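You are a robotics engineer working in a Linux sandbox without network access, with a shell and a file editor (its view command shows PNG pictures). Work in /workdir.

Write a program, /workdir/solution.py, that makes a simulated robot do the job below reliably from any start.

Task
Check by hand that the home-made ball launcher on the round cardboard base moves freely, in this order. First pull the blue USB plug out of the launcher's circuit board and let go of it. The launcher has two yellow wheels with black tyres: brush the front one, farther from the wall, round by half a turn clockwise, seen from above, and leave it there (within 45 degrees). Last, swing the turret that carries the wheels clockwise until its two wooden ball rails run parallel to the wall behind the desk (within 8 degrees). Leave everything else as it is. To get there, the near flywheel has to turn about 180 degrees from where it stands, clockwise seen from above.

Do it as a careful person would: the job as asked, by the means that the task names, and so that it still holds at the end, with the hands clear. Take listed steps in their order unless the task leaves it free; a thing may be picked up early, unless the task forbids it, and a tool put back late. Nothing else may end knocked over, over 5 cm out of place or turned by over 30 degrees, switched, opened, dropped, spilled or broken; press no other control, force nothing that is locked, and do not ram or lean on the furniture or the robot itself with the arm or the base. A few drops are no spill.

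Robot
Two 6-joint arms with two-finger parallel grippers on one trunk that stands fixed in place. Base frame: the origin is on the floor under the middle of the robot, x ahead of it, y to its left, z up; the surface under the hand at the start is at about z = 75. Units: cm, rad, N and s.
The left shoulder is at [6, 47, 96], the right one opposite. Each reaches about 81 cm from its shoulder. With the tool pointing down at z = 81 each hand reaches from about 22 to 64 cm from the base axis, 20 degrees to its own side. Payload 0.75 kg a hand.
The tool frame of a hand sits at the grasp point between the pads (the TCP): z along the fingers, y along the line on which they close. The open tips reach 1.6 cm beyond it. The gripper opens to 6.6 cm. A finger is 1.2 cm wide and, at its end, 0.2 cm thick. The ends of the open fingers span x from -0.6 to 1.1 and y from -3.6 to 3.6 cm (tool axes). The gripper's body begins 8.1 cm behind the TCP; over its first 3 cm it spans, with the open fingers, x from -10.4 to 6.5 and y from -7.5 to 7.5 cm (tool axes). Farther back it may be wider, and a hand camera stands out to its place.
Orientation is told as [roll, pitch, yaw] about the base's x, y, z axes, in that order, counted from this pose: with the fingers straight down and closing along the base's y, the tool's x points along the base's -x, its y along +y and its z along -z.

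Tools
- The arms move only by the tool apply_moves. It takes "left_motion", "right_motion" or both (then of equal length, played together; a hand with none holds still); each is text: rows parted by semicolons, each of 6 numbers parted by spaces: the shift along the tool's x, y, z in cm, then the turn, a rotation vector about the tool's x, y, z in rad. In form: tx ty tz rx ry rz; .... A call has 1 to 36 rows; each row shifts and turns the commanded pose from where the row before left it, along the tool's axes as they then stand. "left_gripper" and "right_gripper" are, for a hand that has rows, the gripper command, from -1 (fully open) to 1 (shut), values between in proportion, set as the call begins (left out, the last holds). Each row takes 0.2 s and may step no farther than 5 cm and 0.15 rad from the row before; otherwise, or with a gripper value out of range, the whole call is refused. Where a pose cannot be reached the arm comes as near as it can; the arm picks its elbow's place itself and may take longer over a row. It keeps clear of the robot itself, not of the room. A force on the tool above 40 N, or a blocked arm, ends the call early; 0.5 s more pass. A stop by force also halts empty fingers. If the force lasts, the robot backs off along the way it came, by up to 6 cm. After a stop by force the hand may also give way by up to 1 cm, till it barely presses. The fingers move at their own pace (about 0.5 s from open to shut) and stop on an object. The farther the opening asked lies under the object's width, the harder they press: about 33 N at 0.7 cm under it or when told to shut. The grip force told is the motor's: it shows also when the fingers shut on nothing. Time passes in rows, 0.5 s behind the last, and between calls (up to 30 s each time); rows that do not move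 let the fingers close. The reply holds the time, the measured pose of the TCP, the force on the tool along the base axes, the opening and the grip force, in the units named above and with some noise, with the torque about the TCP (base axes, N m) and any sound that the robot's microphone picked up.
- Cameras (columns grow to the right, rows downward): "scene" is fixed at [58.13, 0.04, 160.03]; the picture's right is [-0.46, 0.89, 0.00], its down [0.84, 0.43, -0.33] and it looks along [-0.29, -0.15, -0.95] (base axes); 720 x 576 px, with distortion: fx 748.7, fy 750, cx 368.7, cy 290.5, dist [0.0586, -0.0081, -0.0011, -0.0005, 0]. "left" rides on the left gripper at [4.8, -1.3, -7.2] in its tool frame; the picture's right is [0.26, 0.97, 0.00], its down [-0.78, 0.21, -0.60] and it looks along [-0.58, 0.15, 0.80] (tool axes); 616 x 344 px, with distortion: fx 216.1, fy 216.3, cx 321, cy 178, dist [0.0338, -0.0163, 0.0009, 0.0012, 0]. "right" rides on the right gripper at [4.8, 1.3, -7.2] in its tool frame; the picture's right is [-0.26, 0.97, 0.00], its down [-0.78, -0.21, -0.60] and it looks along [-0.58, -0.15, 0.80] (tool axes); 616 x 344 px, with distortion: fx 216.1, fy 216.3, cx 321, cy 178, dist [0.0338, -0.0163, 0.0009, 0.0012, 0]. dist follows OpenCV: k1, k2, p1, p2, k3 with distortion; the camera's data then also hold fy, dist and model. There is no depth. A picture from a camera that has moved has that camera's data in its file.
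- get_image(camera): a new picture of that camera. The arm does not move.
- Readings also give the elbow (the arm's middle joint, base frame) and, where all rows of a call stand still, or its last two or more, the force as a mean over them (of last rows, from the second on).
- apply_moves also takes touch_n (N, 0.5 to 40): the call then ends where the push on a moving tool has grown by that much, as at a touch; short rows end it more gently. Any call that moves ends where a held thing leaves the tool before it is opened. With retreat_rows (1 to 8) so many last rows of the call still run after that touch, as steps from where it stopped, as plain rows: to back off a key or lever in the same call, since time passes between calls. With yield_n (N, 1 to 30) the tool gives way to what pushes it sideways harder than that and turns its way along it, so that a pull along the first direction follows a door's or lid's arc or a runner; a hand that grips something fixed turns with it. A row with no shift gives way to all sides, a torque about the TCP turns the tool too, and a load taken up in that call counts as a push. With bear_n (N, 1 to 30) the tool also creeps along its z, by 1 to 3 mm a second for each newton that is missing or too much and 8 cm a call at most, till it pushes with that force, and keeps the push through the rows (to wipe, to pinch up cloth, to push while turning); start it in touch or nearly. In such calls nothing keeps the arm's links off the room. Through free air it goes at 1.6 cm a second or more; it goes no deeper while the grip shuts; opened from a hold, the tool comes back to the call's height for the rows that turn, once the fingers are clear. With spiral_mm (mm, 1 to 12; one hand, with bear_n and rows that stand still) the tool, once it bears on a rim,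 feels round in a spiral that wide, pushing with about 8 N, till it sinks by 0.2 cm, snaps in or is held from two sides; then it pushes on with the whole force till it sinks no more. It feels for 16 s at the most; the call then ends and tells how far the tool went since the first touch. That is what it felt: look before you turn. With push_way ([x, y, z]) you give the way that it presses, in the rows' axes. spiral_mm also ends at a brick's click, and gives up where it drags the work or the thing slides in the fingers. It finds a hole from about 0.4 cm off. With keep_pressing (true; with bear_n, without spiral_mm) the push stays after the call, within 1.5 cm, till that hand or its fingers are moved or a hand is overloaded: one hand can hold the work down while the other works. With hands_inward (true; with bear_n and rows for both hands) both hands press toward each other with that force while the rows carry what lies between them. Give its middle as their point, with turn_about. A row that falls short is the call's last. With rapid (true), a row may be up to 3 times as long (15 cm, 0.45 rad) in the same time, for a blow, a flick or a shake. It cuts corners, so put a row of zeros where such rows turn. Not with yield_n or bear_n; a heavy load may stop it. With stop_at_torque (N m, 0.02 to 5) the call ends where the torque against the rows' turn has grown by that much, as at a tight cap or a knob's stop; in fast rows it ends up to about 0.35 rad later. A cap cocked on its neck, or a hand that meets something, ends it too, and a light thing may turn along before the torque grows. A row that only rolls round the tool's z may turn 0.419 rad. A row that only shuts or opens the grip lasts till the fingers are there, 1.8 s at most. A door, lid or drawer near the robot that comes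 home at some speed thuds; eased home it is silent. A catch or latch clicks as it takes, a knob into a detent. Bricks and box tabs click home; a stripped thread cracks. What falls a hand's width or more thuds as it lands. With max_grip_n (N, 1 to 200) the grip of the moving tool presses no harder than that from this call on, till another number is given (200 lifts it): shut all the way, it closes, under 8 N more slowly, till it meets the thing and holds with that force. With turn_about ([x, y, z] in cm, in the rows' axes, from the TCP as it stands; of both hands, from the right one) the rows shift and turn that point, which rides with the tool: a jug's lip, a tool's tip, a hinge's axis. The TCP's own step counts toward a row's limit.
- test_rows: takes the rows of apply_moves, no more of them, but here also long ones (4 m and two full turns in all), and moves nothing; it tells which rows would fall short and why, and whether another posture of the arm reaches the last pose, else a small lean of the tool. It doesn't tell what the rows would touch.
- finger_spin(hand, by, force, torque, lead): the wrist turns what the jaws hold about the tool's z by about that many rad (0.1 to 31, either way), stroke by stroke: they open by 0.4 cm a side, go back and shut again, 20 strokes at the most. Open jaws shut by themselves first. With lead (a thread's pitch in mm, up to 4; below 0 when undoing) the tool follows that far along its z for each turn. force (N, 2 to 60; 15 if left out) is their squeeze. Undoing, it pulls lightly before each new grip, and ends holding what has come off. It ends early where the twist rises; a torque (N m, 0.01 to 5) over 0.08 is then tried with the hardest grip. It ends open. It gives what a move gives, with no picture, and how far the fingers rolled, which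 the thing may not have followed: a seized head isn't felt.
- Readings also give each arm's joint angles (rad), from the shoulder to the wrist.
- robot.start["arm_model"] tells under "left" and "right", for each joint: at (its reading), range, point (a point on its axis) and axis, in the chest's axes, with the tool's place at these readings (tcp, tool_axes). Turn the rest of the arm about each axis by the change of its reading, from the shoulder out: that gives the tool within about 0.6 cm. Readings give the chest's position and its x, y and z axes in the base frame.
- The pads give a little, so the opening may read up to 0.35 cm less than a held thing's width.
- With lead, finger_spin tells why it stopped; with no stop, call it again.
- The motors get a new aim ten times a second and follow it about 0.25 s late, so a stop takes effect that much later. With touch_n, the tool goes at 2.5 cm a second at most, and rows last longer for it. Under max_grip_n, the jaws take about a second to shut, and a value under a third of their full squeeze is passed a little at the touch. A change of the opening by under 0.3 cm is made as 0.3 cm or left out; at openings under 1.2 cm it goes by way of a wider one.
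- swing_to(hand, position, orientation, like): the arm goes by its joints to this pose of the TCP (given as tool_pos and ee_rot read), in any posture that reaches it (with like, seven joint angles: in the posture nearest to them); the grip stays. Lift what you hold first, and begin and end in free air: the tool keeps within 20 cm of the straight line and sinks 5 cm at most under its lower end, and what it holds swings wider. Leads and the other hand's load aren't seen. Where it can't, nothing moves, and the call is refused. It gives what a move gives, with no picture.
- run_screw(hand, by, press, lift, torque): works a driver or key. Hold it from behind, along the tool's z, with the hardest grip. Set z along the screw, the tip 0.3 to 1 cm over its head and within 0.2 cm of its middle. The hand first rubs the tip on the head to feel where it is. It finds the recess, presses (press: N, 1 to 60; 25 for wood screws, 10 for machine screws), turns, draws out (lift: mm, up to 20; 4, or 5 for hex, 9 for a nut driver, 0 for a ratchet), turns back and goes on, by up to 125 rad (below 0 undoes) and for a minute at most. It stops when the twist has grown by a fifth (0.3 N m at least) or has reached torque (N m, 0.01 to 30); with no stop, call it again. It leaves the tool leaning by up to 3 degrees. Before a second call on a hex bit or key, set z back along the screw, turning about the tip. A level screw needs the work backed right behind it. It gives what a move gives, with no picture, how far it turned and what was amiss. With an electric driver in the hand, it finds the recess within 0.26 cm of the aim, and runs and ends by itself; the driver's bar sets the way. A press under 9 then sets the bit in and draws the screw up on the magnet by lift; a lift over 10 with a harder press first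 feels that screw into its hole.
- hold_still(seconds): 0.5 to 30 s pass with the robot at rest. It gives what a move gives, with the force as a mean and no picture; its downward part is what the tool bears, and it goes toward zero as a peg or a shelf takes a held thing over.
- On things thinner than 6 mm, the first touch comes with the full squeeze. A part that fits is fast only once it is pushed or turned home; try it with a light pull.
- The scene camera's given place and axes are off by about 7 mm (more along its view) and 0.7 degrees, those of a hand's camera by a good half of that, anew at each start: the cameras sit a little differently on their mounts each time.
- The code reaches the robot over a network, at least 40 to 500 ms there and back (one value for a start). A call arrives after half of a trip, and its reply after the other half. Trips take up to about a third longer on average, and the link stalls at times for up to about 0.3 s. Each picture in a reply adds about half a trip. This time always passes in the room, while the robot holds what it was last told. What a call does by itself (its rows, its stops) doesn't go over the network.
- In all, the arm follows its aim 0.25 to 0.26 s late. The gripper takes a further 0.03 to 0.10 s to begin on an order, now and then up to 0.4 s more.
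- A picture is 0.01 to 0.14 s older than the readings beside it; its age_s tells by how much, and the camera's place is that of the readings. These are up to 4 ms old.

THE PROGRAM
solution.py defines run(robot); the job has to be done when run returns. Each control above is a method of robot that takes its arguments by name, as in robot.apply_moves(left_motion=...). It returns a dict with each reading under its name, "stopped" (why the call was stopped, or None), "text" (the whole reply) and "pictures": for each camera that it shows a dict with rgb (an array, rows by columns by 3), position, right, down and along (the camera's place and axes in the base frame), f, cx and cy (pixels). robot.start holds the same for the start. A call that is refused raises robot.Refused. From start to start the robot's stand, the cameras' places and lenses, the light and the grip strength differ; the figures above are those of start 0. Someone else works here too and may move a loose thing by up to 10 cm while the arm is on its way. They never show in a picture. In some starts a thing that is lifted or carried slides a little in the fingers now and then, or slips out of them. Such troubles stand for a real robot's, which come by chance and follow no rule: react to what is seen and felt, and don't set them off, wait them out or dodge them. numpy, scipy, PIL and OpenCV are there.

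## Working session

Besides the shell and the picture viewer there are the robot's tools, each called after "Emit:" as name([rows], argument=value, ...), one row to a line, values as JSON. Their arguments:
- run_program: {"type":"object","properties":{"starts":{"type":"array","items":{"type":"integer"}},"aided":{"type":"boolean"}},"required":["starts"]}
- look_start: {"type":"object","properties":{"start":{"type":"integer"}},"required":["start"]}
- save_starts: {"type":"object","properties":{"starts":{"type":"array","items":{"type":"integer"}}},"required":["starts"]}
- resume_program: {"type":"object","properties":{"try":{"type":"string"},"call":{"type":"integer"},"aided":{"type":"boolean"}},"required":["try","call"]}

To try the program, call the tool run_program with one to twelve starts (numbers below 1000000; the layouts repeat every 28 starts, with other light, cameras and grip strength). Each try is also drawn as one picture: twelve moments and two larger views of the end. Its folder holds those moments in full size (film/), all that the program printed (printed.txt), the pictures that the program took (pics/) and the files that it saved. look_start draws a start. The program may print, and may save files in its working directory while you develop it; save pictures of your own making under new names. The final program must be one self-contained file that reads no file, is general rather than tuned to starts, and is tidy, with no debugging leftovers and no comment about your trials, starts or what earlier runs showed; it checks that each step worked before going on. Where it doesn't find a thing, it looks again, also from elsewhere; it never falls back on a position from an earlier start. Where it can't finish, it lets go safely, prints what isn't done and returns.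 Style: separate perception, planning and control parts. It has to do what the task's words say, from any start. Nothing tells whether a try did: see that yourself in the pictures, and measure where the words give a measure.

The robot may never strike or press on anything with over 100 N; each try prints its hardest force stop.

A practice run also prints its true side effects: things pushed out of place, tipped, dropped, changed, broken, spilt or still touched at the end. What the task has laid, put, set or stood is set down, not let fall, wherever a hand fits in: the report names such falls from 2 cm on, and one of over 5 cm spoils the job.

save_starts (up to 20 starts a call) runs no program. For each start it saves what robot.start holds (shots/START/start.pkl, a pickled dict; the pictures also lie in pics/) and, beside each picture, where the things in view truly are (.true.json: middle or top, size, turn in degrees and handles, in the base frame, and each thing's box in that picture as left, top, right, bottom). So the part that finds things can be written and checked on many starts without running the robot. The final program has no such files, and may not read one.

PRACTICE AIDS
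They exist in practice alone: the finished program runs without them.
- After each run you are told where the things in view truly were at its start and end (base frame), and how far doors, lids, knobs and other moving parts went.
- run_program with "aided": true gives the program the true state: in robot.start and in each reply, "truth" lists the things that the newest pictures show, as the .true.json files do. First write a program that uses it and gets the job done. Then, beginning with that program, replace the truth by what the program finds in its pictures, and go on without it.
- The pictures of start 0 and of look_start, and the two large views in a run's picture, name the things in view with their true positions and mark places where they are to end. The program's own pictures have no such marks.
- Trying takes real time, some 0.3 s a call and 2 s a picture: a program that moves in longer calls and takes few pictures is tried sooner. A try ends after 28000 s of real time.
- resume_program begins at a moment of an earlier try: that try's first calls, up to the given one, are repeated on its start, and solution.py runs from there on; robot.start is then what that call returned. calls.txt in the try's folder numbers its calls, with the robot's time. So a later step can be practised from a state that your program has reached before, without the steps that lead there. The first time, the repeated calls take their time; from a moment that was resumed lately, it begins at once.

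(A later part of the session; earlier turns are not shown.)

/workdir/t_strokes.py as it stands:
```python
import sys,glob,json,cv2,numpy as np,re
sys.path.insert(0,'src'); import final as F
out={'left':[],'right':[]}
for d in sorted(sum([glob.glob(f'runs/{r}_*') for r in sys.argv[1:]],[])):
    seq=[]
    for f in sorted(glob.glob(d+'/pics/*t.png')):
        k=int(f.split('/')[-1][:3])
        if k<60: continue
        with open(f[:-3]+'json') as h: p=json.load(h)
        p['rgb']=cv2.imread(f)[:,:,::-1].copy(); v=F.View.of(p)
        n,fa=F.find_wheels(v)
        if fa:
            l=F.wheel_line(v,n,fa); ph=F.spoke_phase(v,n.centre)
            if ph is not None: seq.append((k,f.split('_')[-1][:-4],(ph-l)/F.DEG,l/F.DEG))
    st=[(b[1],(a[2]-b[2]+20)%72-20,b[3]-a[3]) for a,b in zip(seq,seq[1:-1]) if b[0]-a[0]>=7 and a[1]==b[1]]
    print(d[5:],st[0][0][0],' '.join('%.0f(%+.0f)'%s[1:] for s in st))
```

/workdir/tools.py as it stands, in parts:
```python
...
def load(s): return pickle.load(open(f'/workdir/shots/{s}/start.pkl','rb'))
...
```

Emit:
run_program(starts=[30,909,808,101,13,10], aided=true)

```text
start 30: the program ran to its end; ended at 223 s after 134 calls; force stops 0; side effects: none; picture: runs/037_start30/film.png
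truly, at the start (base frame, cm): usb plug middle [50.3, -0.9, 76.7], turned -90.0 degrees; near flywheel middle [53.1, 5.1, 90.0], turned to -0.0 degrees (shut 0.0, open 360.0); launcher turret middle [54.3, 17.1, 97.4], turned to 20.0 degrees (shut 0.0, open 30.0); jumper wire middle [42.3, 12.7, 74.6]; jumper wire middle [42.0, 13.6, 74.1]; jumper wire middle [47.9, 11.5, 76.6]; jumper wire middle [47.5, 15.1, 75.9]; jumper wire middle [46.8, 17.7, 75.2]; jumper wire middle [51.5, -0.6, 83.3]; jumper wire middle [52.9, 4.8, 81.0]; jumper wire middle [52.0, -1.9, 83.2]; jumper wire middle [48.6, 3.1, 75.8]; jumper wire middle [49.2, 0.0, 77.6]; string of hot glue middle [49.2, 26.3, 75.3], turned -90.0 degrees; far flywheel middle [63.0, 8.7, 90.2], turned to -0.0 degrees (shut 0.0, open 360.0); jumper wire middle [48.4, 0.1, 76.3]
truly, at the end (base frame, cm): usb plug middle [47.1, -1.2, 76.2], turned -97.0 degrees; near flywheel middle [52.3, 7.1, 90.0], turned to -175.7 degrees (shut 0.0, open 360.0); launcher turret middle [57.1, 18.2, 97.4], turned to 3.1 degrees (shut 0.0, open 30.0); jumper wire middle [50.4, 0.5, 83.3]; jumper wire middle [51.1, -1.0, 82.8]; jumper wire middle [46.7, 17.7, 75.2]; jumper wire middle [42.0, 12.8, 74.8]; jumper wire middle [47.3, 15.1, 75.9]; string of hot glue middle [49.2, 26.3, 75.3], turned -90.0 degrees; jumper wire middle [41.8, 13.8, 74.0]; jumper wire middle [48.8, -0.3, 77.5]; jumper wire middle [47.6, 11.7, 76.6]; jumper wire middle [49.7, -9.0, 75.5]; jumper wire middle [48.1, 0.3, 76.2]; jumper wire middle [52.6, 4.9, 81.0]; jumper wire middle [54.1, -11.0, 76.2]
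truly, parts that move: near flywheel turns from 0 (shut) to 360 (open) degrees: -0 at the start, -175.7 to 0.5 on the way, -175.7 at the end; launcher turret turns from 0 (shut) to 30 (open) degrees: 20 at the start, 3.1 to 21.6 on the way, 3.1 at the end; far flywheel turns from 0 (shut) to 360 (open) degrees: -0 at the start, -0.3 to -0 on the way, -0.3 at the end
Done: the plug is out, the wheel has turned by 175 degrees and the rails lie 1 degrees off the wall's line.

start 909: the program ran to its end; ended at 226 s after 134 calls; force stops 0; side effects: none; picture: runs/037_start909/film.png
truly, at the start (base frame, cm): usb plug middle [50.3, -0.9, 76.7], turned -90.0 degrees; near flywheel middle [53.1, 5.1, 90.0], turned to -0.0 degrees (shut 0.0, open 360.0); launcher turret middle [54.3, 17.1, 97.4], turned to 20.0 degrees (shut 0.0, open 30.0); jumper wire middle [51.5, -0.7, 83.3]; jumper wire middle [52.0, -1.9, 83.2]; jumper wire middle [42.3, 12.7, 74.6]; jumper wire middle [42.0, 13.6, 74.1]; jumper wire middle [47.9, 11.5, 76.6]; jumper wire middle [52.9, 4.8, 81.0]; jumper wire middle [47.5, 15.1, 75.9]; jumper wire middle [49.2, 0.0, 77.6]; jumper wire middle [46.8, 17.7, 75.2]; jumper wire middle [48.6, 3.1, 75.8]; jumper wire middle [48.4, 0.1, 76.3]; jumper wire middle [50.2, -9.2, 75.5]; far flywheel middle [63.0, 8.6, 90.2], turned to -0.0 degrees (shut 0.0, open 360.0)
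truly, at the end (base frame, cm): usb plug middle [47.1, -0.8, 76.2], turned -92.0 degrees; near flywheel middle [52.5, 7.1, 90.0], turned to -174.0 degrees (shut 0.0, open 360.0); launcher turret middle [57.3, 18.1, 97.4], turned to 2.5 degrees (shut 0.0, open 30.0); jumper wire middle [50.7, 0.4, 83.3]; jumper wire middle [51.3, -1.1, 82.8]; jumper wire middle [46.8, 17.6, 75.2]; jumper wire middle [42.1, 12.6, 74.9]; jumper wire middle [47.5, 15.0, 75.9]; jumper wire middle [41.9, 13.5, 74.0]; jumper wire middle [47.8, 11.4, 76.6]; jumper wire middle [49.1, -0.4, 77.5]; jumper wire middle [50.1, -9.3, 75.5]; jumper wire middle [48.4, 0.1, 76.3]; jumper wire middle [52.8, 4.7, 81.0]; jumper wire middle [54.5, -11.1, 76.2]; jumper wire middle [48.5, 3.1, 75.8]
truly, parts that move: near flywheel turns from 0 (shut) to 360 (open) degrees: -0 at the start, -174 to -0 on the way, -174 at the end; launcher turret turns from 0 (shut) to 30 (open) degrees: 20 at the start, 2.5 to 21.3 on the way, 2.5 at the end; far flywheel turns from 0 (shut) to 360 (open) degrees: -0 at the start, -0.3 to -0 on the way, -0.3 at the end
Done: the plug is out, the wheel has turned by 173 degrees and the rails lie 2 degrees off the wall's line.

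start 808: the program ran to its end; ended at 240 s after 132 calls; force stops 0; side effects: none; picture: runs/037_start808/film.png
truly, at the start (base frame, cm): usb plug middle [50.3, -0.9, 76.7], turned -90.0 degrees; near flywheel middle [53.1, 5.1, 90.0], turned to -0.0 degrees (shut 0.0, open 360.0); launcher turret middle [54.3, 17.1, 97.4], turned to 20.0 degrees (shut 0.0, open 30.0); jumper wire middle [51.5, -0.7, 83.3]; jumper wire middle [42.3, 12.7, 74.6]; jumper wire middle [47.9, 11.5, 76.6]; jumper wire middle [42.0, 13.6, 74.1]; jumper wire middle [52.0, -1.9, 83.2]; jumper wire middle [52.9, 4.8, 81.0]; jumper wire middle [47.5, 15.1, 75.9]; jumper wire middle [46.8, 17.7, 75.2]; jumper wire middle [49.2, 0.0, 77.6]; jumper wire middle [48.6, 3.1, 75.8]; jumper wire middle [48.4, 0.1, 76.3]; far flywheel middle [63.0, 8.6, 90.2], turned to -0.0 degrees (shut 0.0, open 360.0); jumper wire middle [50.2, -9.2, 75.5]
truly, at the end (base frame, cm): usb plug middle [47.4, -0.9, 76.3], turned -88.0 degrees; near flywheel middle [52.6, 7.2, 90.0], turned to -171.2 degrees (shut 0.0, open 360.0); launcher turret middle [57.5, 18.3, 97.4], turned to 1.7 degrees (shut 0.0, open 30.0); jumper wire middle [50.8, 0.5, 83.3]; jumper wire middle [51.4, -1.0, 82.8]; jumper wire middle [42.1, 12.6, 75.3]; jumper wire middle [46.8, 17.7, 75.2]; jumper wire middle [47.5, 15.1, 75.9]; string of hot glue middle [49.2, 26.3, 75.3], turned -90.0 degrees; jumper wire middle [49.2, -0.4, 77.5]; jumper wire middle [42.0, 13.5, 74.0]; jumper wire middle [50.3, -9.2, 75.5]; jumper wire middle [47.9, 11.7, 76.6]; jumper wire middle [48.5, 0.3, 76.3]; jumper wire middle [52.9, 4.8, 81.0]; jumper wire middle [54.6, -11.0, 76.3]
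truly, parts that move: near flywheel turns from 0 (shut) to 360 (open) degrees: -0 at the start, -171.2 to -0 on the way, -171.2 at the end; launcher turret turns from 0 (shut) to 30 (open) degrees: 20 at the start, 1.7 to 21.5 on the way, 1.7 at the end; far flywheel turns from 0 (shut) to 360 (open) degrees: -0 at the start, -0.1 to -0 on the way, -0.1 at the end
Done: the plug is out, the wheel has turned by 171 degrees and the rails lie 1 degrees off the wall's line.

start 101: the program ran to its end; ended at 213 s after 132 calls; force stops 0; side effects: none; picture: runs/037_start101/film.png
truly, at the start (base frame, cm): usb plug middle [50.3, -0.9, 76.7], turned -90.0 degrees; near flywheel middle [53.1, 5.1, 90.0], turned to -0.0 degrees (shut 0.0, open 360.0); launcher turret middle [54.3, 17.1, 97.4], turned to 20.0 degrees (shut 0.0, open 30.0); jumper wire middle [42.3, 12.7, 74.6]; jumper wire middle [42.0, 13.6, 74.1]; jumper wire middle [47.9, 11.5, 76.6]; jumper wire middle [47.5, 15.1, 75.9]; jumper wire middle [51.5, -0.6, 83.3]; jumper wire middle [46.8, 17.7, 75.2]; jumper wire middle [52.9, 4.8, 81.0]; jumper wire middle [52.0, -1.9, 83.2]; jumper wire middle [48.6, 3.1, 75.8]; jumper wire middle [49.2, 0.0, 77.6]; jumper wire middle [48.4, 0.1, 76.3]; far flywheel middle [63.0, 8.7, 90.2], turned to -0.0 degrees (shut 0.0, open 360.0); AA battery middle [57.4, 18.8, 76.6], turned -92.0 degrees
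truly, at the end (base frame, cm): usb plug middle [47.2, -1.1, 76.2], turned -94.0 degrees; near flywheel middle [52.4, 7.0, 90.0], turned to -173.1 degrees (shut 0.0, open 360.0); launcher turret middle [57.1, 18.1, 97.4], turned to 3.6 degrees (shut 0.0, open 30.0); jumper wire middle [50.5, 0.4, 83.3]; jumper wire middle [51.2, -1.0, 82.9]; jumper wire middle [41.9, 12.8, 75.6]; jumper wire middle [46.7, 17.7, 75.2]; jumper wire middle [47.4, 15.1, 75.9]; string of hot glue middle [49.2, 26.3, 75.3], turned -90.0 degrees; jumper wire middle [41.9, 13.6, 74.0]; jumper wire middle [47.7, 11.8, 76.8]; jumper wire middle [48.9, -0.2, 77.5]; jumper wire middle [49.9, -9.2, 75.5]; jumper wire middle [48.2, 0.2, 76.2]; jumper wire middle [52.7, 4.8, 81.0]; jumper wire middle [54.2, -11.1, 76.2]
truly, parts that move: near flywheel turns from 0 (shut) to 360 (open) degrees: -0 at the start, -173.1 to -0 on the way, -173.1 at the end; launcher turret turns from 0 (shut) to 30 (open) degrees: 20 at the start, 3.6 to 22.6 on the way, 3.6 at the end; far flywheel turns from 0 (shut) to 360 (open) degrees: -0 at the start, -0.1 to -0 on the way, -0.1 at the end
Done: the plug is out, the wheel has turned by 173 degrees and the rails lie 2 degrees off the wall's line.

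start 13: the program ran to its end; ended at 258 s after 134 calls; force stops 0; side effects: none; picture: runs/037_start13/film.png
truly, at the start (base frame, cm): usb plug middle [50.3, -0.9, 76.7], turned -90.0 degrees; near flywheel middle [53.1, 5.1, 90.0], turned to -0.0 degrees (shut 0.0, open 360.0); launcher turret middle [54.3, 17.1, 97.4], turned to 20.0 degrees (shut 0.0, open 30.0); jumper wire middle [52.0, -1.9, 83.2]; jumper wire middle [51.5, -0.6, 83.3]; jumper wire middle [50.2, -9.2, 75.5]; jumper wire middle [49.2, 0.0, 77.6]; jumper wire middle [48.4, 0.1, 76.3]; jumper wire middle [54.6, -11.0, 76.2]; jumper wire middle [52.9, 4.8, 81.0]; jumper wire middle [48.6, 3.1, 75.8]; hot glue stick middle [56.8, -18.8, 76.3], turned -16.0 degrees; hot glue stick middle [57.1, -17.7, 76.3], turned -16.0 degrees; hot glue stick middle [57.4, -16.5, 76.3], turned -16.0 degrees; sensor lead middle [57.9, -3.6, 77.9]; sensor lead middle [58.2, -3.6, 78.0]
truly, at the end (base frame, cm): usb plug middle [47.1, -0.6, 76.3], turned -91.0 degrees; near flywheel middle [52.4, 7.2, 90.0], turned to -169.2 degrees (shut 0.0, open 360.0); launcher turret middle [57.4, 18.2, 97.4], turned to 1.9 degrees (shut 0.0, open 30.0); jumper wire middle [50.5, 0.5, 83.3]; jumper wire middle [51.2, -1.0, 82.8]; jumper wire middle [46.8, 17.8, 75.2]; jumper wire middle [42.0, 12.3, 75.0]; jumper wire middle [47.4, 15.1, 75.9]; jumper wire middle [41.9, 13.7, 74.0]; string of hot glue middle [49.2, 26.3, 75.3], turned -90.0 degrees; jumper wire middle [49.0, -0.2, 77.5]; jumper wire middle [47.8, 11.6, 76.6]; jumper wire middle [50.0, -9.2, 75.5]; jumper wire middle [48.2, 0.1, 76.2]; jumper wire middle [52.7, 4.8, 81.0]; jumper wire middle [54.3, -11.1, 76.2]
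truly, parts that move: near flywheel turns from 0 (shut) to 360 (open) degrees: -0 at the start, -169.2 to -0 on the way, -169.2 at the end; launcher turret turns from 0 (shut) to 30 (open) degrees: 20 at the start, 1.9 to 22.1 on the way, 1.9 at the end; far flywheel turns from 0 (shut) to 360 (open) degrees: -0 at the start, -0.3 to -0 on the way, -0.3 at the end
Done: the plug is out, the wheel has turned by 168 degrees and the rails lie 1 degrees off the wall's line.

start 10: the program ran to its end; ended at 219 s after 117 calls; force stops 0; side effects: none; picture: runs/037_start10/film.png
truly, at the start (base frame, cm): usb plug middle [50.3, -5.9, 76.7], turned -90.0 degrees; near flywheel middle [53.1, 0.1, 90.0], turned to -0.0 degrees (shut 0.0, open 360.0); launcher turret middle [54.3, 12.1, 97.4], turned to 20.0 degrees (shut 0.0, open 30.0); jumper wire middle [42.3, 7.7, 74.6]; jumper wire middle [42.0, 8.6, 74.1]; jumper wire middle [47.9, 6.5, 76.6]; jumper wire middle [47.5, 10.1, 75.9]; jumper wire middle [46.8, 12.7, 75.2]; jumper wire middle [52.9, -0.2, 81.0]; jumper wire middle [51.5, -5.6, 83.3]; far flywheel middle [63.0, 3.7, 90.2], turned to -0.0 degrees (shut 0.0, open 360.0); jumper wire middle [52.0, -6.9, 83.2]; jumper wire middle [48.6, -1.9, 75.8]; jumper wire middle [49.2, -5.0, 77.6]; jumper wire middle [48.4, -4.9, 76.3]; AA battery middle [57.4, 13.8, 76.6], turned -92.0 degrees
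truly, at the end (base frame, cm): usb plug middle [47.1, -6.0, 76.2], turned -94.0 degrees; near flywheel middle [52.4, 2.0, 90.0], turned to -173.5 degrees (shut 0.0, open 360.0); launcher turret middle [57.2, 13.0, 97.4], turned to 3.1 degrees (shut 0.0, open 30.0); jumper wire middle [50.5, -4.7, 83.3]; jumper wire middle [51.2, -6.1, 82.8]; jumper wire middle [41.9, 7.8, 75.8]; jumper wire middle [46.8, 12.6, 75.2]; jumper wire middle [47.5, 10.0, 75.9]; string of hot glue middle [49.2, 21.3, 75.3], turned -90.0 degrees; jumper wire middle [41.9, 8.4, 73.9]; jumper wire middle [47.7, 6.6, 76.9]; jumper wire middle [48.9, -5.5, 77.5]; jumper wire middle [49.9, -14.3, 75.5]; jumper wire middle [48.2, -4.9, 76.2]; jumper wire middle [52.7, -0.3, 81.0]; jumper wire middle [54.2, -16.2, 76.2]
truly, parts that move: near flywheel turns from 0 (shut) to 360 (open) degrees: -0 at the start, -173.5 to 0.3 on the way, -173.5 at the end; launcher turret turns from 0 (shut) to 30 (open) degrees: 20 at the start, 3.1 to 20.4 on the way, 3.1 at the end; far flywheel turns from 0 (shut) to 360 (open) degrees: -0 at the start, -0.2 to 0.1 on the way, -0.2 at the end
Done: the plug is out, the wheel has turned by 173 degrees and the rails lie 2 degrees off the wall's line.
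```

```bash
cd /workdir && python t_strokes.py 037 2>&1; cat > t_lift.py <<'E'
import sys,glob,pickle,numpy as np
# height gained between the end of each stroke and the opening of the fingers
for d in sorted(sum([glob.glob(f'runs/{r}_*') for r in sys.argv[1:]],[])):
    with open(d+'/log.pkl','rb') as h: L=pickle.load(h)
    out=[]
    for k,r in enumerate(L):
        A=r.get('args',{})
        for h in('left','right'):
            if k>65 and A.get(h+'_gripper')==-1 and L[k-1].get(h+'_gripper_width',9)<0.5:
                z=[x[h+'_tool_pos'][2] for x in L[k-5:k] if h+'_tool_pos' in x]
                out.append('%.1f'%(z[-1]-min(z)))
    print(d[5:],*out)
E
python t_lift.py 031 037; python t_lift.py 026 | tr '\n' ';'
```

```text
037_start10 r 34(+1) 40(-0) 37(-2) 46(+0) 16(+0)
037_start101 l 30(+1) 34(-2) 28(-2) 27(+4) 29(-3) 27(+0)
037_start13 l 34(+0) 28(-0) 31(+0) 25(-1) 33(+1) 19(+1)
037_start30 l 30(+0) 37(+1) 30(-0) 33(-0) 33(-0) 13(-0)
037_start808 l 33(+1) 27(-1) 33(-5) 36(+1) 43(+2)
037_start909 l 30(+0) 31(-0) 28(-1) 33(+0) 30(-3) 22(+2)
031_start30 2.0 1.7 1.7 1.5 2.2 1.5
037_start10 3.7 3.6 3.5 4.0 4.0
037_start101 4.0 4.1 3.6 3.6 3.9 3.6
037_start13 4.2 3.4 4.2 4.2 4.5 4.2
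037_start30 0.0 3.8 3.4 4.4 3.6 4.3 4.1
037_start808 0.0 3.6 4.0 4.0 4.2 4.5
037_start909 3.7 4.3 4.6 4.2 4.1 3.7
026_start10 1.5 1.7 1.1 1.7;026_start11 1.5 1.8 1.2 1.6 1.4 1.7;026_start12 1.7 1.3 1.3 1.4 1.3;026_start13 1.0 0.8 1.9 1.6 1.5 2.0;026_start14 1.9 1.8 1.4 1.5 1.2;026_start15 1.3 1.5 1.1 1.2 1.6 1.9;026_start16 1.5 1.6 1.7 1.5 1.4;026_start17 1.2 0.8 1.9 1.6 1.1 1.0 1.8;026_start18 1.5 1.3 1.5 1.7 1.7;026_start19 0.0 1.2 1.4 1.6 1.3 1.2 1.9;026_start20 1.6 1.7 1.3 1.7 2.0 1.7;026_start9 1.6 1.1 1.1 1.2 0.9;
```

```bash
cd /workdir && cp src/final.py src/final_v5.py && cp src/final.py solution.py && grep -cE "truth|pickle|open\(|TAP|inject" solution.py
```

```text
0
```

Emit:
run_program(starts=[40,41,42,43,44,45,46,47,48,49,50,51])

```text
start 40: the program ran to its end; ended at 228 s after 122 calls; force stops 0; side effects: none; picture: runs/038_start40/film.png
truly, at the start (base frame, cm): usb plug middle [50.3, -5.9, 76.7], turned -90.0 degrees; near flywheel middle [53.1, 0.1, 90.0], turned to -0.0 degrees (shut 0.0, open 360.0); launcher turret middle [54.3, 12.1, 97.4], turned to 20.0 degrees (shut 0.0, open 30.0); jumper wire middle [42.3, 7.7, 74.6]; jumper wire middle [47.9, 6.5, 76.6]; jumper wire middle [42.0, 8.6, 74.1]; jumper wire middle [47.5, 10.1, 75.9]; jumper wire middle [46.8, 12.7, 75.2]; jumper wire middle [51.5, -5.6, 83.3]; jumper wire middle [52.9, -0.2, 81.0]; jumper wire middle [52.0, -6.9, 83.2]; far flywheel middle [63.0, 3.7, 90.2], turned to -0.0 degrees (shut 0.0, open 360.0); jumper wire middle [48.6, -1.9, 75.8]; jumper wire middle [49.2, -5.0, 77.6]; jumper wire middle [48.4, -4.9, 76.3]; AA battery middle [57.4, 13.8, 76.6], turned -92.0 degrees
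truly, at the end (base frame, cm): usb plug middle [47.0, -5.9, 76.2], turned -97.0 degrees; near flywheel middle [52.4, 2.1, 90.0], turned to -172.1 degrees (shut 0.0, open 360.0); launcher turret middle [57.4, 13.2, 97.4], turned to 1.8 degrees (shut 0.0, open 30.0); jumper wire middle [50.6, -4.5, 83.3]; jumper wire middle [51.2, -6.1, 82.8]; jumper wire middle [47.0, 13.3, 75.3]; string of hot glue middle [49.2, 21.3, 75.3], turned -90.0 degrees; jumper wire middle [47.4, 10.0, 75.9]; jumper wire middle [42.1, 7.6, 74.6]; jumper wire middle [41.9, 8.6, 74.0]; jumper wire middle [49.0, -5.3, 77.5]; jumper wire middle [47.8, 6.4, 76.6]; jumper wire middle [50.0, -14.3, 75.5]; jumper wire middle [48.3, -4.9, 76.2]; jumper wire middle [52.7, -0.3, 81.0]; jumper wire middle [48.4, -1.9, 75.8]
truly, parts that move: near flywheel turns from 0 (shut) to 360 (open) degrees: -0 at the start, -172.2 to 2.8 on the way, -172.1 at the end; launcher turret turns from 0 (shut) to 30 (open) degrees: 20 at the start, 1.8 to 20.5 on the way, 1.8 at the end; far flywheel turns from 0 (shut) to 360 (open) degrees: -0 at the start, -0.1 to 0.1 on the way, 0 at the end
Done: the plug is out, the wheel has turned by 172 degrees and the rails lie 1 degrees off the wall's line.

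start 41: the program ran to its end; ended at 219 s after 130 calls; force stops 0; side effects: none; picture: runs/038_start41/film.png
truly, at the start (base frame, cm): usb plug middle [50.3, -0.9, 76.7], turned -90.0 degrees; near flywheel middle [53.1, 5.1, 90.0], turned to -0.0 degrees (shut 0.0, open 360.0); launcher turret middle [54.3, 17.1, 97.4], turned to 20.0 degrees (shut 0.0, open 30.0); jumper wire middle [51.5, -0.6, 83.3]; jumper wire middle [52.0, -1.9, 83.2]; jumper wire middle [49.2, 0.0, 77.6]; jumper wire middle [50.2, -9.2, 75.5]; jumper wire middle [48.4, 0.1, 76.3]; jumper wire middle [42.3, 12.7, 74.6]; jumper wire middle [42.0, 13.6, 74.1]; jumper wire middle [52.9, 4.8, 81.0]; jumper wire middle [47.9, 11.5, 76.6]; jumper wire middle [54.6, -11.0, 76.2]; jumper wire middle [48.6, 3.1, 75.8]; jumper wire middle [47.5, 15.1, 75.9]; jumper wire middle [46.8, 17.7, 75.2]
truly, at the end (base frame, cm): usb plug middle [47.2, -0.7, 76.2], turned -91.0 degrees; near flywheel middle [52.5, 7.3, 90.0], turned to -175.5 degrees (shut 0.0, open 360.0); launcher turret middle [57.5, 18.3, 97.4], turned to 1.4 degrees (shut 0.0, open 30.0); jumper wire middle [50.6, 0.6, 83.3]; jumper wire middle [51.3, -0.9, 82.8]; jumper wire middle [46.8, 17.7, 75.2]; jumper wire middle [42.1, 12.1, 75.1]; jumper wire middle [47.5, 15.1, 75.9]; jumper wire middle [42.0, 13.7, 74.0]; string of hot glue middle [49.2, 26.3, 75.3], turned -90.0 degrees; jumper wire middle [47.8, 11.6, 76.6]; jumper wire middle [49.1, -0.2, 77.5]; jumper wire middle [50.1, -9.1, 75.5]; jumper wire middle [48.3, 0.2, 76.2]; jumper wire middle [52.8, 4.9, 81.0]; jumper wire middle [54.5, -11.0, 76.2]
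truly, parts that move: near flywheel turns from 0 (shut) to 360 (open) degrees: -0 at the start, -175.5 to -0 on the way, -175.5 at the end; launcher turret turns from 0 (shut) to 30 (open) degrees: 20 at the start, 1 to 21.3 on the way, 1.4 at the end; far flywheel turns from 0 (shut) to 360 (open) degrees: -0 at the start, -0.4 to -0 on the way, -0.4 at the end
Done: the plug is out, the wheel has turned by 175 degrees and the rails lie 1 degrees off the wall's line.

start 42: the program ran to its end; ended at 200 s after 124 calls; force stops 0; side effects: none; picture: runs/038_start42/film.png
truly, at the start (base frame, cm): usb plug middle [50.3, -5.9, 76.7], turned -90.0 degrees; near flywheel middle [53.1, 0.1, 90.0], turned to -0.0 degrees (shut 0.0, open 360.0); launcher turret middle [54.3, 12.1, 97.4], turned to 20.0 degrees (shut 0.0, open 30.0); jumper wire middle [51.5, -5.7, 83.3]; jumper wire middle [52.0, -6.9, 83.2]; jumper wire middle [42.3, 7.7, 74.6]; jumper wire middle [42.0, 8.6, 74.1]; jumper wire middle [47.9, 6.5, 76.6]; jumper wire middle [47.5, 10.1, 75.9]; jumper wire middle [52.9, -0.2, 81.0]; jumper wire middle [46.8, 12.7, 75.2]; jumper wire middle [49.2, -5.0, 77.6]; jumper wire middle [48.4, -4.9, 76.3]; jumper wire middle [48.6, -1.9, 75.8]; jumper wire middle [50.2, -14.2, 75.5]; far flywheel middle [63.0, 3.6, 90.2], turned to -0.0 degrees (shut 0.0, open 360.0)
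truly, at the end (base frame, cm): usb plug middle [47.1, -5.9, 76.2], turned -91.0 degrees; near flywheel middle [52.4, 2.1, 90.0], turned to -173.4 degrees (shut 0.0, open 360.0); launcher turret middle [57.4, 13.1, 97.4], turned to 2.0 degrees (shut 0.0, open 30.0); jumper wire middle [50.5, -4.6, 83.3]; jumper wire middle [51.2, -6.1, 82.8]; jumper wire middle [46.8, 12.7, 75.2]; jumper wire middle [42.1, 7.5, 74.8]; jumper wire middle [47.4, 10.0, 75.9]; jumper wire middle [41.9, 8.6, 74.0]; string of hot glue middle [49.2, 21.3, 75.3], turned -90.0 degrees; jumper wire middle [47.8, 6.6, 76.6]; jumper wire middle [49.0, -5.5, 77.5]; jumper wire middle [50.0, -14.3, 75.5]; jumper wire middle [48.3, -5.0, 76.2]; jumper wire middle [52.8, -0.3, 81.0]; jumper wire middle [54.4, -16.2, 76.2]
truly, parts that move: near flywheel turns from 0 (shut) to 360 (open) degrees: -0 at the start, -173.4 to -0 on the way, -173.4 at the end; launcher turret turns from 0 (shut) to 30 (open) degrees: 20 at the start, 2 to 22.5 on the way, 2 at the end; far flywheel turns from 0 (shut) to 360 (open) degrees: -0 at the start, -0.4 to -0 on the way, -0.4 at the end
Done: the plug is out, the wheel has turned by 173 degrees and the rails lie 1 degrees off the wall's line.

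start 43: the program ran to its end; ended at 237 s after 140 calls; force stops 0; side effects: none; picture: runs/038_start43/film.png
truly, at the start (base frame, cm): usb plug middle [50.3, -0.9, 76.7], turned -90.0 degrees; near flywheel middle [53.1, 5.1, 90.0], turned to -0.0 degrees (shut 0.0, open 360.0); launcher turret middle [54.3, 17.1, 97.4], turned to 20.0 degrees (shut 0.0, open 30.0); jumper wire middle [52.0, -1.9, 83.2]; jumper wire middle [51.5, -0.6, 83.3]; jumper wire middle [42.3, 12.7, 74.6]; jumper wire middle [42.0, 13.6, 74.1]; jumper wire middle [47.9, 11.5, 76.6]; jumper wire middle [47.5, 15.1, 75.9]; jumper wire middle [46.8, 17.7, 75.2]; jumper wire middle [52.9, 4.8, 81.0]; jumper wire middle [49.2, 0.0, 77.6]; jumper wire middle [50.2, -9.2, 75.5]; jumper wire middle [48.4, 0.1, 76.3]; far flywheel middle [63.0, 8.7, 90.2], turned to -0.0 degrees (shut 0.0, open 360.0); jumper wire middle [48.6, 3.1, 75.8]
truly, at the end (base frame, cm): usb plug middle [46.7, -0.9, 76.2], turned -92.0 degrees; near flywheel middle [52.2, 6.9, 90.0], turned to -166.9 degrees (shut 0.0, open 360.0); launcher turret middle [57.2, 18.0, 97.4], turned to 2.8 degrees (shut 0.0, open 30.0); jumper wire middle [50.3, 0.3, 83.3]; jumper wire middle [51.0, -1.2, 82.9]; jumper wire middle [47.1, 18.6, 75.4]; jumper wire middle [47.3, 15.0, 75.9]; string of hot glue middle [49.2, 26.3, 75.3], turned -90.0 degrees; jumper wire middle [41.9, 12.4, 74.8]; jumper wire middle [41.8, 13.6, 74.0]; jumper wire middle [48.7, -0.3, 77.5]; jumper wire middle [47.6, 11.5, 76.6]; jumper wire middle [49.6, -9.3, 75.5]; jumper wire middle [48.0, 0.1, 76.2]; jumper wire middle [52.5, 4.7, 81.0]; jumper wire middle [53.9, -11.2, 76.2]
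truly, parts that move: near flywheel turns from 0 (shut) to 360 (open) degrees: -0 at the start, -166.9 to 0.5 on the way, -166.9 at the end; launcher turret turns from 0 (shut) to 30 (open) degrees: 20 at the start, 2.8 to 20.8 on the way, 2.8 at the end; far flywheel turns from 0 (shut) to 360 (open) degrees: -0 at the start, -0.1 to 0.1 on the way, -0.1 at the end
Done: the plug is out, the wheel has turned by 166 degrees and the rails lie 1 degrees off the wall's line.

start 44: the program ran to its end; ended at 188 s after 115 calls; force stops 0; side effects: none; picture: runs/038_start44/film.png
truly, at the start (base frame, cm): usb plug middle [50.3, -5.9, 76.7], turned -90.0 degrees; near flywheel middle [53.1, 0.1, 90.0], turned to -0.0 degrees (shut 0.0, open 360.0); launcher turret middle [54.3, 12.1, 97.4], turned to 20.0 degrees (shut 0.0, open 30.0); jumper wire middle [52.0, -6.9, 83.2]; jumper wire middle [51.5, -5.7, 83.3]; jumper wire middle [42.3, 7.7, 74.6]; jumper wire middle [42.0, 8.6, 74.1]; jumper wire middle [47.5, 10.1, 75.9]; jumper wire middle [50.2, -14.2, 75.5]; jumper wire middle [46.8, 12.7, 75.2]; jumper wire middle [47.9, 6.5, 76.6]; jumper wire middle [49.2, -5.0, 77.6]; jumper wire middle [48.4, -4.9, 76.3]; jumper wire middle [54.6, -16.1, 76.2]; jumper wire middle [52.9, -0.2, 81.0]; string of hot glue middle [49.2, 21.3, 75.3], turned -90.0 degrees
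truly, at the end (base frame, cm): usb plug middle [46.7, -5.8, 76.2], turned -93.0 degrees; near flywheel middle [52.4, 2.0, 90.0], turned to -170.2 degrees (shut 0.0, open 360.0); launcher turret middle [57.3, 13.1, 97.4], turned to 2.4 degrees (shut 0.0, open 30.0); jumper wire middle [50.4, -4.6, 83.3]; jumper wire middle [51.1, -6.1, 82.8]; jumper wire middle [46.8, 12.9, 75.3]; jumper wire middle [47.4, 10.0, 75.9]; jumper wire middle [42.1, 7.6, 74.7]; jumper wire middle [41.9, 8.6, 74.0]; string of hot glue middle [49.2, 21.3, 75.3], turned -90.0 degrees; jumper wire middle [47.7, 6.5, 76.6]; jumper wire middle [48.9, -5.4, 77.5]; jumper wire middle [49.8, -14.3, 75.5]; jumper wire middle [48.1, -4.9, 76.2]; jumper wire middle [52.6, -0.3, 81.0]; jumper wire middle [54.1, -16.2, 76.2]
truly, parts that move: near flywheel turns from 0 (shut) to 360 (open) degrees: -0 at the start, -170.2 to 0.4 on the way, -170.2 at the end; launcher turret turns from 0 (shut) to 30 (open) degrees: 20 at the start, 2.4 to 21.2 on the way, 2.4 at the end; far flywheel turns from 0 (shut) to 360 (open) degrees: -0 at the start, -0 to -0 on the way, 0 at the end
Done: the plug is out, the wheel has turned by 170 degrees and the rails lie 2 degrees off the wall's line.

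start 45: the program ran to its end; ended at 214 s after 135 calls; force stops 0; side effects: none; picture: runs/038_start45/film.png
truly, at the start (base frame, cm): usb plug middle [50.3, -0.9, 76.7], turned -90.0 degrees; near flywheel middle [53.1, 5.1, 90.0], turned to -0.0 degrees (shut 0.0, open 360.0); launcher turret middle [54.3, 17.1, 97.4], turned to 20.0 degrees (shut 0.0, open 30.0); jumper wire middle [47.5, 15.1, 75.9]; jumper wire middle [46.8, 17.7, 75.2]; jumper wire middle [42.3, 12.7, 74.6]; jumper wire middle [47.9, 11.5, 76.6]; jumper wire middle [42.0, 13.6, 74.1]; jumper wire middle [52.9, 4.8, 81.0]; far flywheel middle [63.0, 8.6, 90.2], turned to -0.0 degrees (shut 0.0, open 360.0); jumper wire middle [51.5, -0.7, 83.3]; jumper wire middle [52.0, -1.9, 83.2]; AA battery middle [57.4, 18.8, 76.6], turned -92.0 degrees; jumper wire middle [48.6, 3.1, 75.8]; jumper wire middle [49.2, 0.0, 77.6]; AA battery middle [58.9, 18.7, 76.6], turned 88.0 degrees
truly, at the end (base frame, cm): usb plug middle [47.1, -1.2, 76.2], turned -93.0 degrees; near flywheel middle [52.2, 7.0, 90.0], turned to -172.4 degrees (shut 0.0, open 360.0); launcher turret middle [57.0, 18.1, 97.4], turned to 3.2 degrees (shut 0.0, open 30.0); jumper wire middle [50.3, 0.4, 83.3]; jumper wire middle [51.0, -1.1, 82.9]; jumper wire middle [46.6, 17.7, 75.2]; jumper wire middle [41.9, 12.7, 75.0]; jumper wire middle [47.3, 15.1, 75.9]; string of hot glue middle [49.2, 26.3, 75.3], turned -90.0 degrees; jumper wire middle [41.7, 13.7, 74.0]; jumper wire middle [48.7, -0.4, 77.5]; jumper wire middle [47.6, 11.6, 76.6]; jumper wire middle [49.7, -9.2, 75.5]; jumper wire middle [48.0, 0.2, 76.2]; jumper wire middle [52.5, 4.8, 81.0]; jumper wire middle [54.0, -11.1,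 76.2]
truly, parts that move: near flywheel turns from 0 (shut) to 360 (open) degrees: -0 at the start, -172.5 to 0.1 on the way, -172.4 at the end; launcher turret turns from 0 (shut) to 30 (open) degrees: 20 at the start, 3.2 to 20.2 on the way, 3.2 at the end; far flywheel turns from 0 (shut) to 360 (open) degrees: -0 at the start, -0.1 to 0.7 on the way, 0.2 at the end
Done: the plug is out, the wheel has turned by 172 degrees and the rails lie 2 degrees off the wall's line.

start 46: the program ran to its end; ended at 191 s after 120 calls; force stops 0; side effects: none; picture: runs/038_start46/film.png
truly, at the start (base frame, cm): usb plug middle [50.3, -5.9, 76.7], turned -90.0 degrees; near flywheel middle [53.1, 0.1, 90.0], turned to -0.0 degrees (shut 0.0, open 360.0); launcher turret middle [54.3, 12.1, 97.4], turned to 20.0 degrees (shut 0.0, open 30.0); jumper wire middle [42.3, 7.7, 74.6]; jumper wire middle [42.0, 8.6, 74.1]; jumper wire middle [47.9, 6.5, 76.6]; jumper wire middle [51.5, -5.7, 83.3]; jumper wire middle [47.5, 10.1, 75.9]; jumper wire middle [52.9, -0.2, 81.0]; jumper wire middle [46.8, 12.7, 75.2]; jumper wire middle [52.0, -6.9, 83.2]; jumper wire middle [48.6, -1.9, 75.8]; jumper wire middle [49.2, -5.0, 77.6]; far flywheel middle [63.0, 3.6, 90.2], turned to -0.0 degrees (shut 0.0, open 360.0); jumper wire middle [48.4, -4.9, 76.3]; AA battery middle [57.4, 13.8, 76.6], turned -92.0 degrees
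truly, at the end (base frame, cm): usb plug middle [47.3, -6.0, 76.3], turned -95.0 degrees; near flywheel middle [52.4, 2.3, 90.0], turned to -172.6 degrees (shut 0.0, open 360.0); launcher turret middle [57.5, 13.3, 97.4], turned to 1.7 degrees (shut 0.0, open 30.0); jumper wire middle [50.5, -4.4, 83.3]; jumper wire middle [51.2, -5.9, 82.8]; jumper wire middle [46.8, 12.7, 75.2]; jumper wire middle [42.1, 7.6, 74.9]; jumper wire middle [47.4, 10.2, 75.9]; jumper wire middle [41.9, 8.7, 74.0]; jumper wire middle [49.0, -5.1, 77.5]; jumper wire middle [47.8, 6.7, 76.6]; jumper wire middle [50.0, -14.1, 75.5]; jumper wire middle [48.3, -4.8, 76.3]; jumper wire middle [52.7, -0.1, 81.0]; jumper wire middle [54.3, -16.0, 76.2]; jumper wire middle [48.4, -1.8, 75.8]
truly, parts that move: near flywheel turns from 0 (shut) to 360 (open) degrees: -0 at the start, -172.6 to 2.1 on the way, -172.6 at the end; launcher turret turns from 0 (shut) to 30 (open) degrees: 20 at the start, 1.7 to 20 on the way, 1.7 at the end; far flywheel turns from 0 (shut) to 360 (open) degrees: -0 at the start, -0.1 to -0 on the way, -0.1 at the end
Done: the plug is out, the wheel has turned by 172 degrees and the rails lie 1 degrees off the wall's line.

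start 47: the program ran to its end; ended at 216 s after 131 calls; force stops 0; side effects: none; picture: runs/038_start47/film.png
truly, at the start (base frame, cm): usb plug middle [50.3, -0.9, 76.7], turned -90.0 degrees; near flywheel middle [53.1, 5.1, 90.0], turned to -0.0 degrees (shut 0.0, open 360.0); launcher turret middle [54.3, 17.1, 97.4], turned to 20.0 degrees (shut 0.0, open 30.0); jumper wire middle [51.5, -0.6, 83.3]; jumper wire middle [42.3, 12.7, 74.6]; jumper wire middle [47.9, 11.5, 76.6]; jumper wire middle [52.9, 4.8, 81.0]; jumper wire middle [42.0, 13.6, 74.1]; jumper wire middle [52.0, -1.9, 83.2]; jumper wire middle [47.5, 15.1, 75.9]; jumper wire middle [46.8, 17.7, 75.2]; jumper wire middle [49.2, 0.0, 77.6]; jumper wire middle [48.6, 3.1, 75.8]; jumper wire middle [48.4, 0.1, 76.3]; far flywheel middle [63.0, 8.7, 90.2], turned to -0.0 degrees (shut 0.0, open 360.0); jumper wire middle [50.2, -9.2, 75.5]
truly, at the end (base frame, cm): usb plug middle [47.3, -0.8, 76.3], turned -92.0 degrees; near flywheel middle [52.6, 7.3, 90.0], turned to -178.9 degrees (shut 0.0, open 360.0); launcher turret middle [57.5, 18.3, 97.4], turned to 2.0 degrees (shut 0.0, open 30.0); jumper wire middle [50.8, 0.6, 83.3]; jumper wire middle [51.5, -0.9, 82.8]; jumper wire middle [47.2, 18.6, 75.4]; string of hot glue middle [49.2, 26.3, 75.3], turned -90.0 degrees; jumper wire middle [47.6, 15.1, 75.9]; jumper wire middle [42.2, 12.5, 74.7]; jumper wire middle [42.1, 13.7, 74.0]; jumper wire middle [47.9, 11.7, 76.6]; jumper wire middle [49.2, -0.2, 77.5]; jumper wire middle [50.3, -9.1, 75.5]; jumper wire middle [48.4, 0.2, 76.2]; jumper wire middle [52.9, 4.9, 81.0]; jumper wire middle [54.6, -11.0, 76.3]
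truly, parts that move: near flywheel turns from 0 (shut) to 360 (open) degrees: -0 at the start, -179 to -0 on the way, -178.9 at the end; launcher turret turns from 0 (shut) to 30 (open) degrees: 20 at the start, 2 to 24.2 on the way, 2 at the end; far flywheel turns from 0 (shut) to 360 (open) degrees: -0 at the start, -1.3 to -0 on the way, -1.1 at the end
Done: the plug is out, the wheel has turned by 179 degrees and the rails lie 1 degrees off the wall's line.

start 48: the program ran to its end; ended at 212 s after 120 calls; force stops 0; side effects: none; picture: runs/038_start48/film.png
truly, at the start (base frame, cm): usb plug middle [50.3, -0.9, 76.7], turned -90.0 degrees; near flywheel middle [53.1, 5.1, 90.0], turned to -0.0 degrees (shut 0.0, open 360.0); launcher turret middle [54.3, 17.1, 97.4], turned to 20.0 degrees (shut 0.0, open 30.0); jumper wire middle [51.5, -0.6, 83.3]; jumper wire middle [42.3, 12.7, 74.6]; jumper wire middle [47.9, 11.5, 76.6]; jumper wire middle [42.0, 13.6, 74.1]; jumper wire middle [52.9, 4.8, 81.0]; jumper wire middle [52.0, -1.9, 83.2]; jumper wire middle [47.5, 15.1, 75.9]; jumper wire middle [46.8, 17.7, 75.2]; jumper wire middle [49.2, 0.0, 77.6]; jumper wire middle [48.6, 3.1, 75.8]; jumper wire middle [48.4, 0.1, 76.3]; far flywheel middle [63.0, 8.7, 90.2], turned to -0.0 degrees (shut 0.0, open 360.0); AA battery middle [57.4, 18.8, 76.6], turned -92.0 degrees
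truly, at the end (base frame, cm): usb plug middle [46.9, -0.5, 76.2], turned -89.0 degrees; near flywheel middle [52.4, 7.3, 90.0], turned to -175.5 degrees (shut 0.0, open 360.0); launcher turret middle [57.5, 18.3, 97.4], turned to 1.1 degrees (shut 0.0, open 30.0); jumper wire middle [50.5, 0.7, 83.3]; jumper wire middle [51.2, -0.9, 82.8]; jumper wire middle [47.1, 18.7, 75.4]; jumper wire middle [47.4, 15.1, 75.9]; jumper wire middle [42.1, 12.7, 74.7]; string of hot glue middle [49.2, 26.3, 75.3], turned -90.0 degrees; jumper wire middle [41.9, 13.7, 74.0]; jumper wire middle [49.0, -0.2, 77.5]; jumper wire middle [47.8, 11.7, 76.6]; jumper wire middle [50.0, -9.2, 75.5]; jumper wire middle [48.2, 0.1, 76.2]; jumper wire middle [52.7, 4.9, 81.0]; jumper wire middle [54.4, -11.0, 76.2]
truly, parts that move: near flywheel turns from 0 (shut) to 360 (open) degrees: -0 at the start, -175.5 to 1.4 on the way, -175.5 at the end; launcher turret turns from 0 (shut) to 30 (open) degrees: 20 at the start, 1.1 to 20.6 on the way, 1.1 at the end; far flywheel turns from 0 (shut) to 360 (open) degrees: -0 at the start, -0 to 0.1 on the way, 0.1 at the end
Done: the plug is out, the wheel has turned by 175 degrees and the rails lie 1 degrees off the wall's line.

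start 49: the program ran to its end; ended at 464 s after 265 calls; force stops 0; side effects: none; picture: runs/038_start49/film.png
truly, at the start (base frame, cm): usb plug middle [50.3, -0.9, 76.7], turned -90.0 degrees; near flywheel middle [53.1, 5.1, 90.0], turned to -0.0 degrees (shut 0.0, open 360.0); launcher turret middle [54.3, 17.1, 97.4], turned to 20.0 degrees (shut 0.0, open 30.0); jumper wire middle [51.5, -0.6, 83.3]; jumper wire middle [42.3, 12.7, 74.6]; jumper wire middle [47.9, 11.5, 76.6]; jumper wire middle [42.0, 13.6, 74.1]; jumper wire middle [52.9, 4.8, 81.0]; jumper wire middle [52.0, -1.9, 83.2]; jumper wire middle [47.5, 15.1, 75.9]; jumper wire middle [46.8, 17.7, 75.2]; jumper wire middle [49.2, 0.0, 77.6]; jumper wire middle [48.6, 3.1, 75.8]; jumper wire middle [48.4, 0.1, 76.3]; far flywheel middle [63.0, 8.7, 90.2], turned to -0.0 degrees (shut 0.0, open 360.0); jumper wire middle [50.2, -9.2, 75.5]
truly, at the end (base frame, cm): usb plug middle [41.8, -0.5, 76.7], turned -106.0 degrees; near flywheel middle [46.8, 4.2, 90.0], turned to 0.9 degrees (shut 0.0, open 360.0); launcher turret middle [52.6, 14.8, 97.4], turned to 19.2 degrees (shut 0.0, open 30.0); jumper wire middle [43.2, -1.9, 83.1]; jumper wire middle [43.1, -0.5, 83.3]; jumper wire middle [40.7, 16.7, 75.7]; jumper wire middle [38.9, -8.1, 75.4]; jumper wire middle [42.3, -11.4, 76.2]; jumper wire middle [39.6, 16.2, 74.1]; jumper wire middle [45.3, 15.5, 75.9]; jumper wire middle [44.4, 12.2, 76.6]; jumper wire middle [47.0, 19.4, 75.7]; jumper wire middle [41.4, 0.6, 76.9]; sensor lead middle [48.5, -5.8, 77.9]; sensor lead middle [48.7, -5.9, 78.0]; sensor lead middle [48.9, -5.9, 78.0]
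truly, parts that move: near flywheel turns from 0 (shut) to 360 (open) degrees: -0 at the start, -0 to 0.9 on the way, 0.9 at the end; launcher turret turns from 0 (shut) to 30 (open) degrees: 20 at the start, 19 to 20 on the way, 19.2 at the end; far flywheel turns from 0 (shut) to 360 (open) degrees: -0 at the start, -0 to 0.9 on the way, 0.9 at the end
Could not pull the USB plug: the plug has not come clear of its socket.
Could not pull the USB plug: the plug has not come clear of its socket.
Could not pull the USB plug: the plug has not come clear of its socket.
Could not pull the USB plug: the plug has not come clear of its socket.
Could not pull the USB plug: the plug has not come clear of its socket.
Not done: pull the USB plug, turn the front wheel, swing the turret.

start 50: the program ran to its end; ended at 228 s after 132 calls; force stops 0; side effects: none; picture: runs/038_start50/film.png
truly, at the start (base frame, cm): usb plug middle [50.3, -0.9, 76.7], turned -90.0 degrees; near flywheel middle [53.1, 5.1, 90.0], turned to -0.0 degrees (shut 0.0, open 360.0); launcher turret middle [54.3, 17.1, 97.4], turned to 20.0 degrees (shut 0.0, open 30.0); jumper wire middle [52.0, -1.9, 83.2]; jumper wire middle [51.5, -0.6, 83.3]; jumper wire middle [42.3, 12.7, 74.6]; jumper wire middle [42.0, 13.6, 74.1]; jumper wire middle [47.9, 11.5, 76.6]; jumper wire middle [47.5, 15.1, 75.9]; jumper wire middle [52.9, 4.8, 81.0]; jumper wire middle [46.8, 17.7, 75.2]; jumper wire middle [50.2, -9.2, 75.5]; jumper wire middle [49.2, 0.0, 77.6]; jumper wire middle [48.6, 3.1, 75.8]; jumper wire middle [48.4, 0.1, 76.3]; far flywheel middle [63.0, 8.7, 90.2], turned to -0.0 degrees (shut 0.0, open 360.0)
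truly, at the end (base frame, cm): usb plug middle [47.3, -0.7, 76.3], turned -91.0 degrees; near flywheel middle [52.5, 7.4, 90.0], turned to -170.0 degrees (shut 0.0, open 360.0); launcher turret middle [57.7, 18.3, 97.4], turned to 0.4 degrees (shut 0.0, open 30.0); jumper wire middle [50.7, 0.6, 83.3]; jumper wire middle [51.4, -0.9, 82.8]; jumper wire middle [46.8, 17.7, 75.2]; jumper wire middle [42.0, 12.6, 75.2]; jumper wire middle [47.5, 15.0, 75.9]; string of hot glue middle [49.2, 26.3, 75.3], turned -90.0 degrees; jumper wire middle [42.0, 13.6, 74.0]; jumper wire middle [47.9, 11.8, 76.6]; jumper wire middle [49.2, -0.2, 77.5]; jumper wire middle [50.2, -9.2, 75.5]; jumper wire middle [48.4, 0.2, 76.2]; jumper wire middle [52.9, 4.8, 81.0]; jumper wire middle [54.6, -11.0, 76.3]
truly, parts that move: near flywheel turns from 0 (shut) to 360 (open) degrees: -0 at the start, -170 to -0 on the way, -170 at the end; launcher turret turns from 0 (shut) to 30 (open) degrees: 20 at the start, 0.4 to 20.4 on the way, 0.4 at the end; far flywheel turns from 0 (shut) to 360 (open) degrees: -0 at the start, -0 to -0 on the way, -0 at the end
Done: the plug is out, the wheel has turned by 169 degrees and the rails lie 0 degrees off the wall's line.

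start 51: the program ran to its end; ended at 227 s after 127 calls; force stops 0; side effects: none; picture: runs/038_start51/film.png
truly, at the start (base frame, cm): usb plug middle [50.3, -0.9, 76.7], turned -90.0 degrees; near flywheel middle [53.1, 5.1, 90.0], turned to -0.0 degrees (shut 0.0, open 360.0); launcher turret middle [54.3, 17.1, 97.4], turned to 20.0 degrees (shut 0.0, open 30.0); jumper wire middle [47.5, 15.1, 75.9]; jumper wire middle [46.8, 17.7, 75.2]; jumper wire middle [47.9, 11.5, 76.6]; jumper wire middle [42.3, 12.7, 74.6]; jumper wire middle [42.0, 13.6, 74.1]; jumper wire middle [52.9, 4.8, 81.0]; far flywheel middle [63.0, 8.7, 90.2], turned to -0.0 degrees (shut 0.0, open 360.0); jumper wire middle [51.5, -0.6, 83.3]; jumper wire middle [52.0, -1.9, 83.2]; AA battery middle [57.4, 18.8, 76.6], turned -92.0 degrees; jumper wire middle [48.6, 3.1, 75.8]; jumper wire middle [49.2, 0.0, 77.6]; AA battery middle [60.4, 19.2, 77.4], turned -92.0 degrees
truly, at the end (base frame, cm): usb plug middle [47.2, -0.8, 76.3], turned -92.0 degrees; near flywheel middle [52.4, 7.4, 90.0], turned to -169.0 degrees (shut 0.0, open 360.0); launcher turret middle [57.7, 18.2, 97.4], turned to 0.1 degrees (shut 0.0, open 30.0); jumper wire middle [50.5, 0.7, 83.3]; jumper wire middle [51.2, -0.9, 82.8]; jumper wire middle [46.8, 17.7, 75.2]; jumper wire middle [42.0, 12.5, 75.1]; jumper wire middle [47.4, 15.1, 75.9]; string of hot glue middle [49.2, 26.3, 75.3], turned -90.0 degrees; jumper wire middle [41.9, 13.6, 74.0]; jumper wire middle [47.8, 11.5, 76.6]; jumper wire middle [49.0, -0.3, 77.5]; jumper wire middle [49.8, -9.1, 75.5]; jumper wire middle [48.3, 0.1, 76.2]; jumper wire middle [52.8, 4.8, 81.0]; jumper wire middle [54.3, -11.1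, 76.2]
truly, parts that move: near flywheel turns from 0 (shut) to 360 (open) degrees: -0 at the start, -169 to -0 on the way, -169 at the end; launcher turret turns from 0 (shut) to 30 (open) degrees: 20 at the start, 0.1 to 20.8 on the way, 0.1 at the end; far flywheel turns from 0 (shut) to 360 (open) degrees: -0 at the start, -0.3 to -0 on the way, -0.3 at the end
Done: the plug is out, the wheel has turned by 169 degrees and the rails lie 0 degrees off the wall's line.
```

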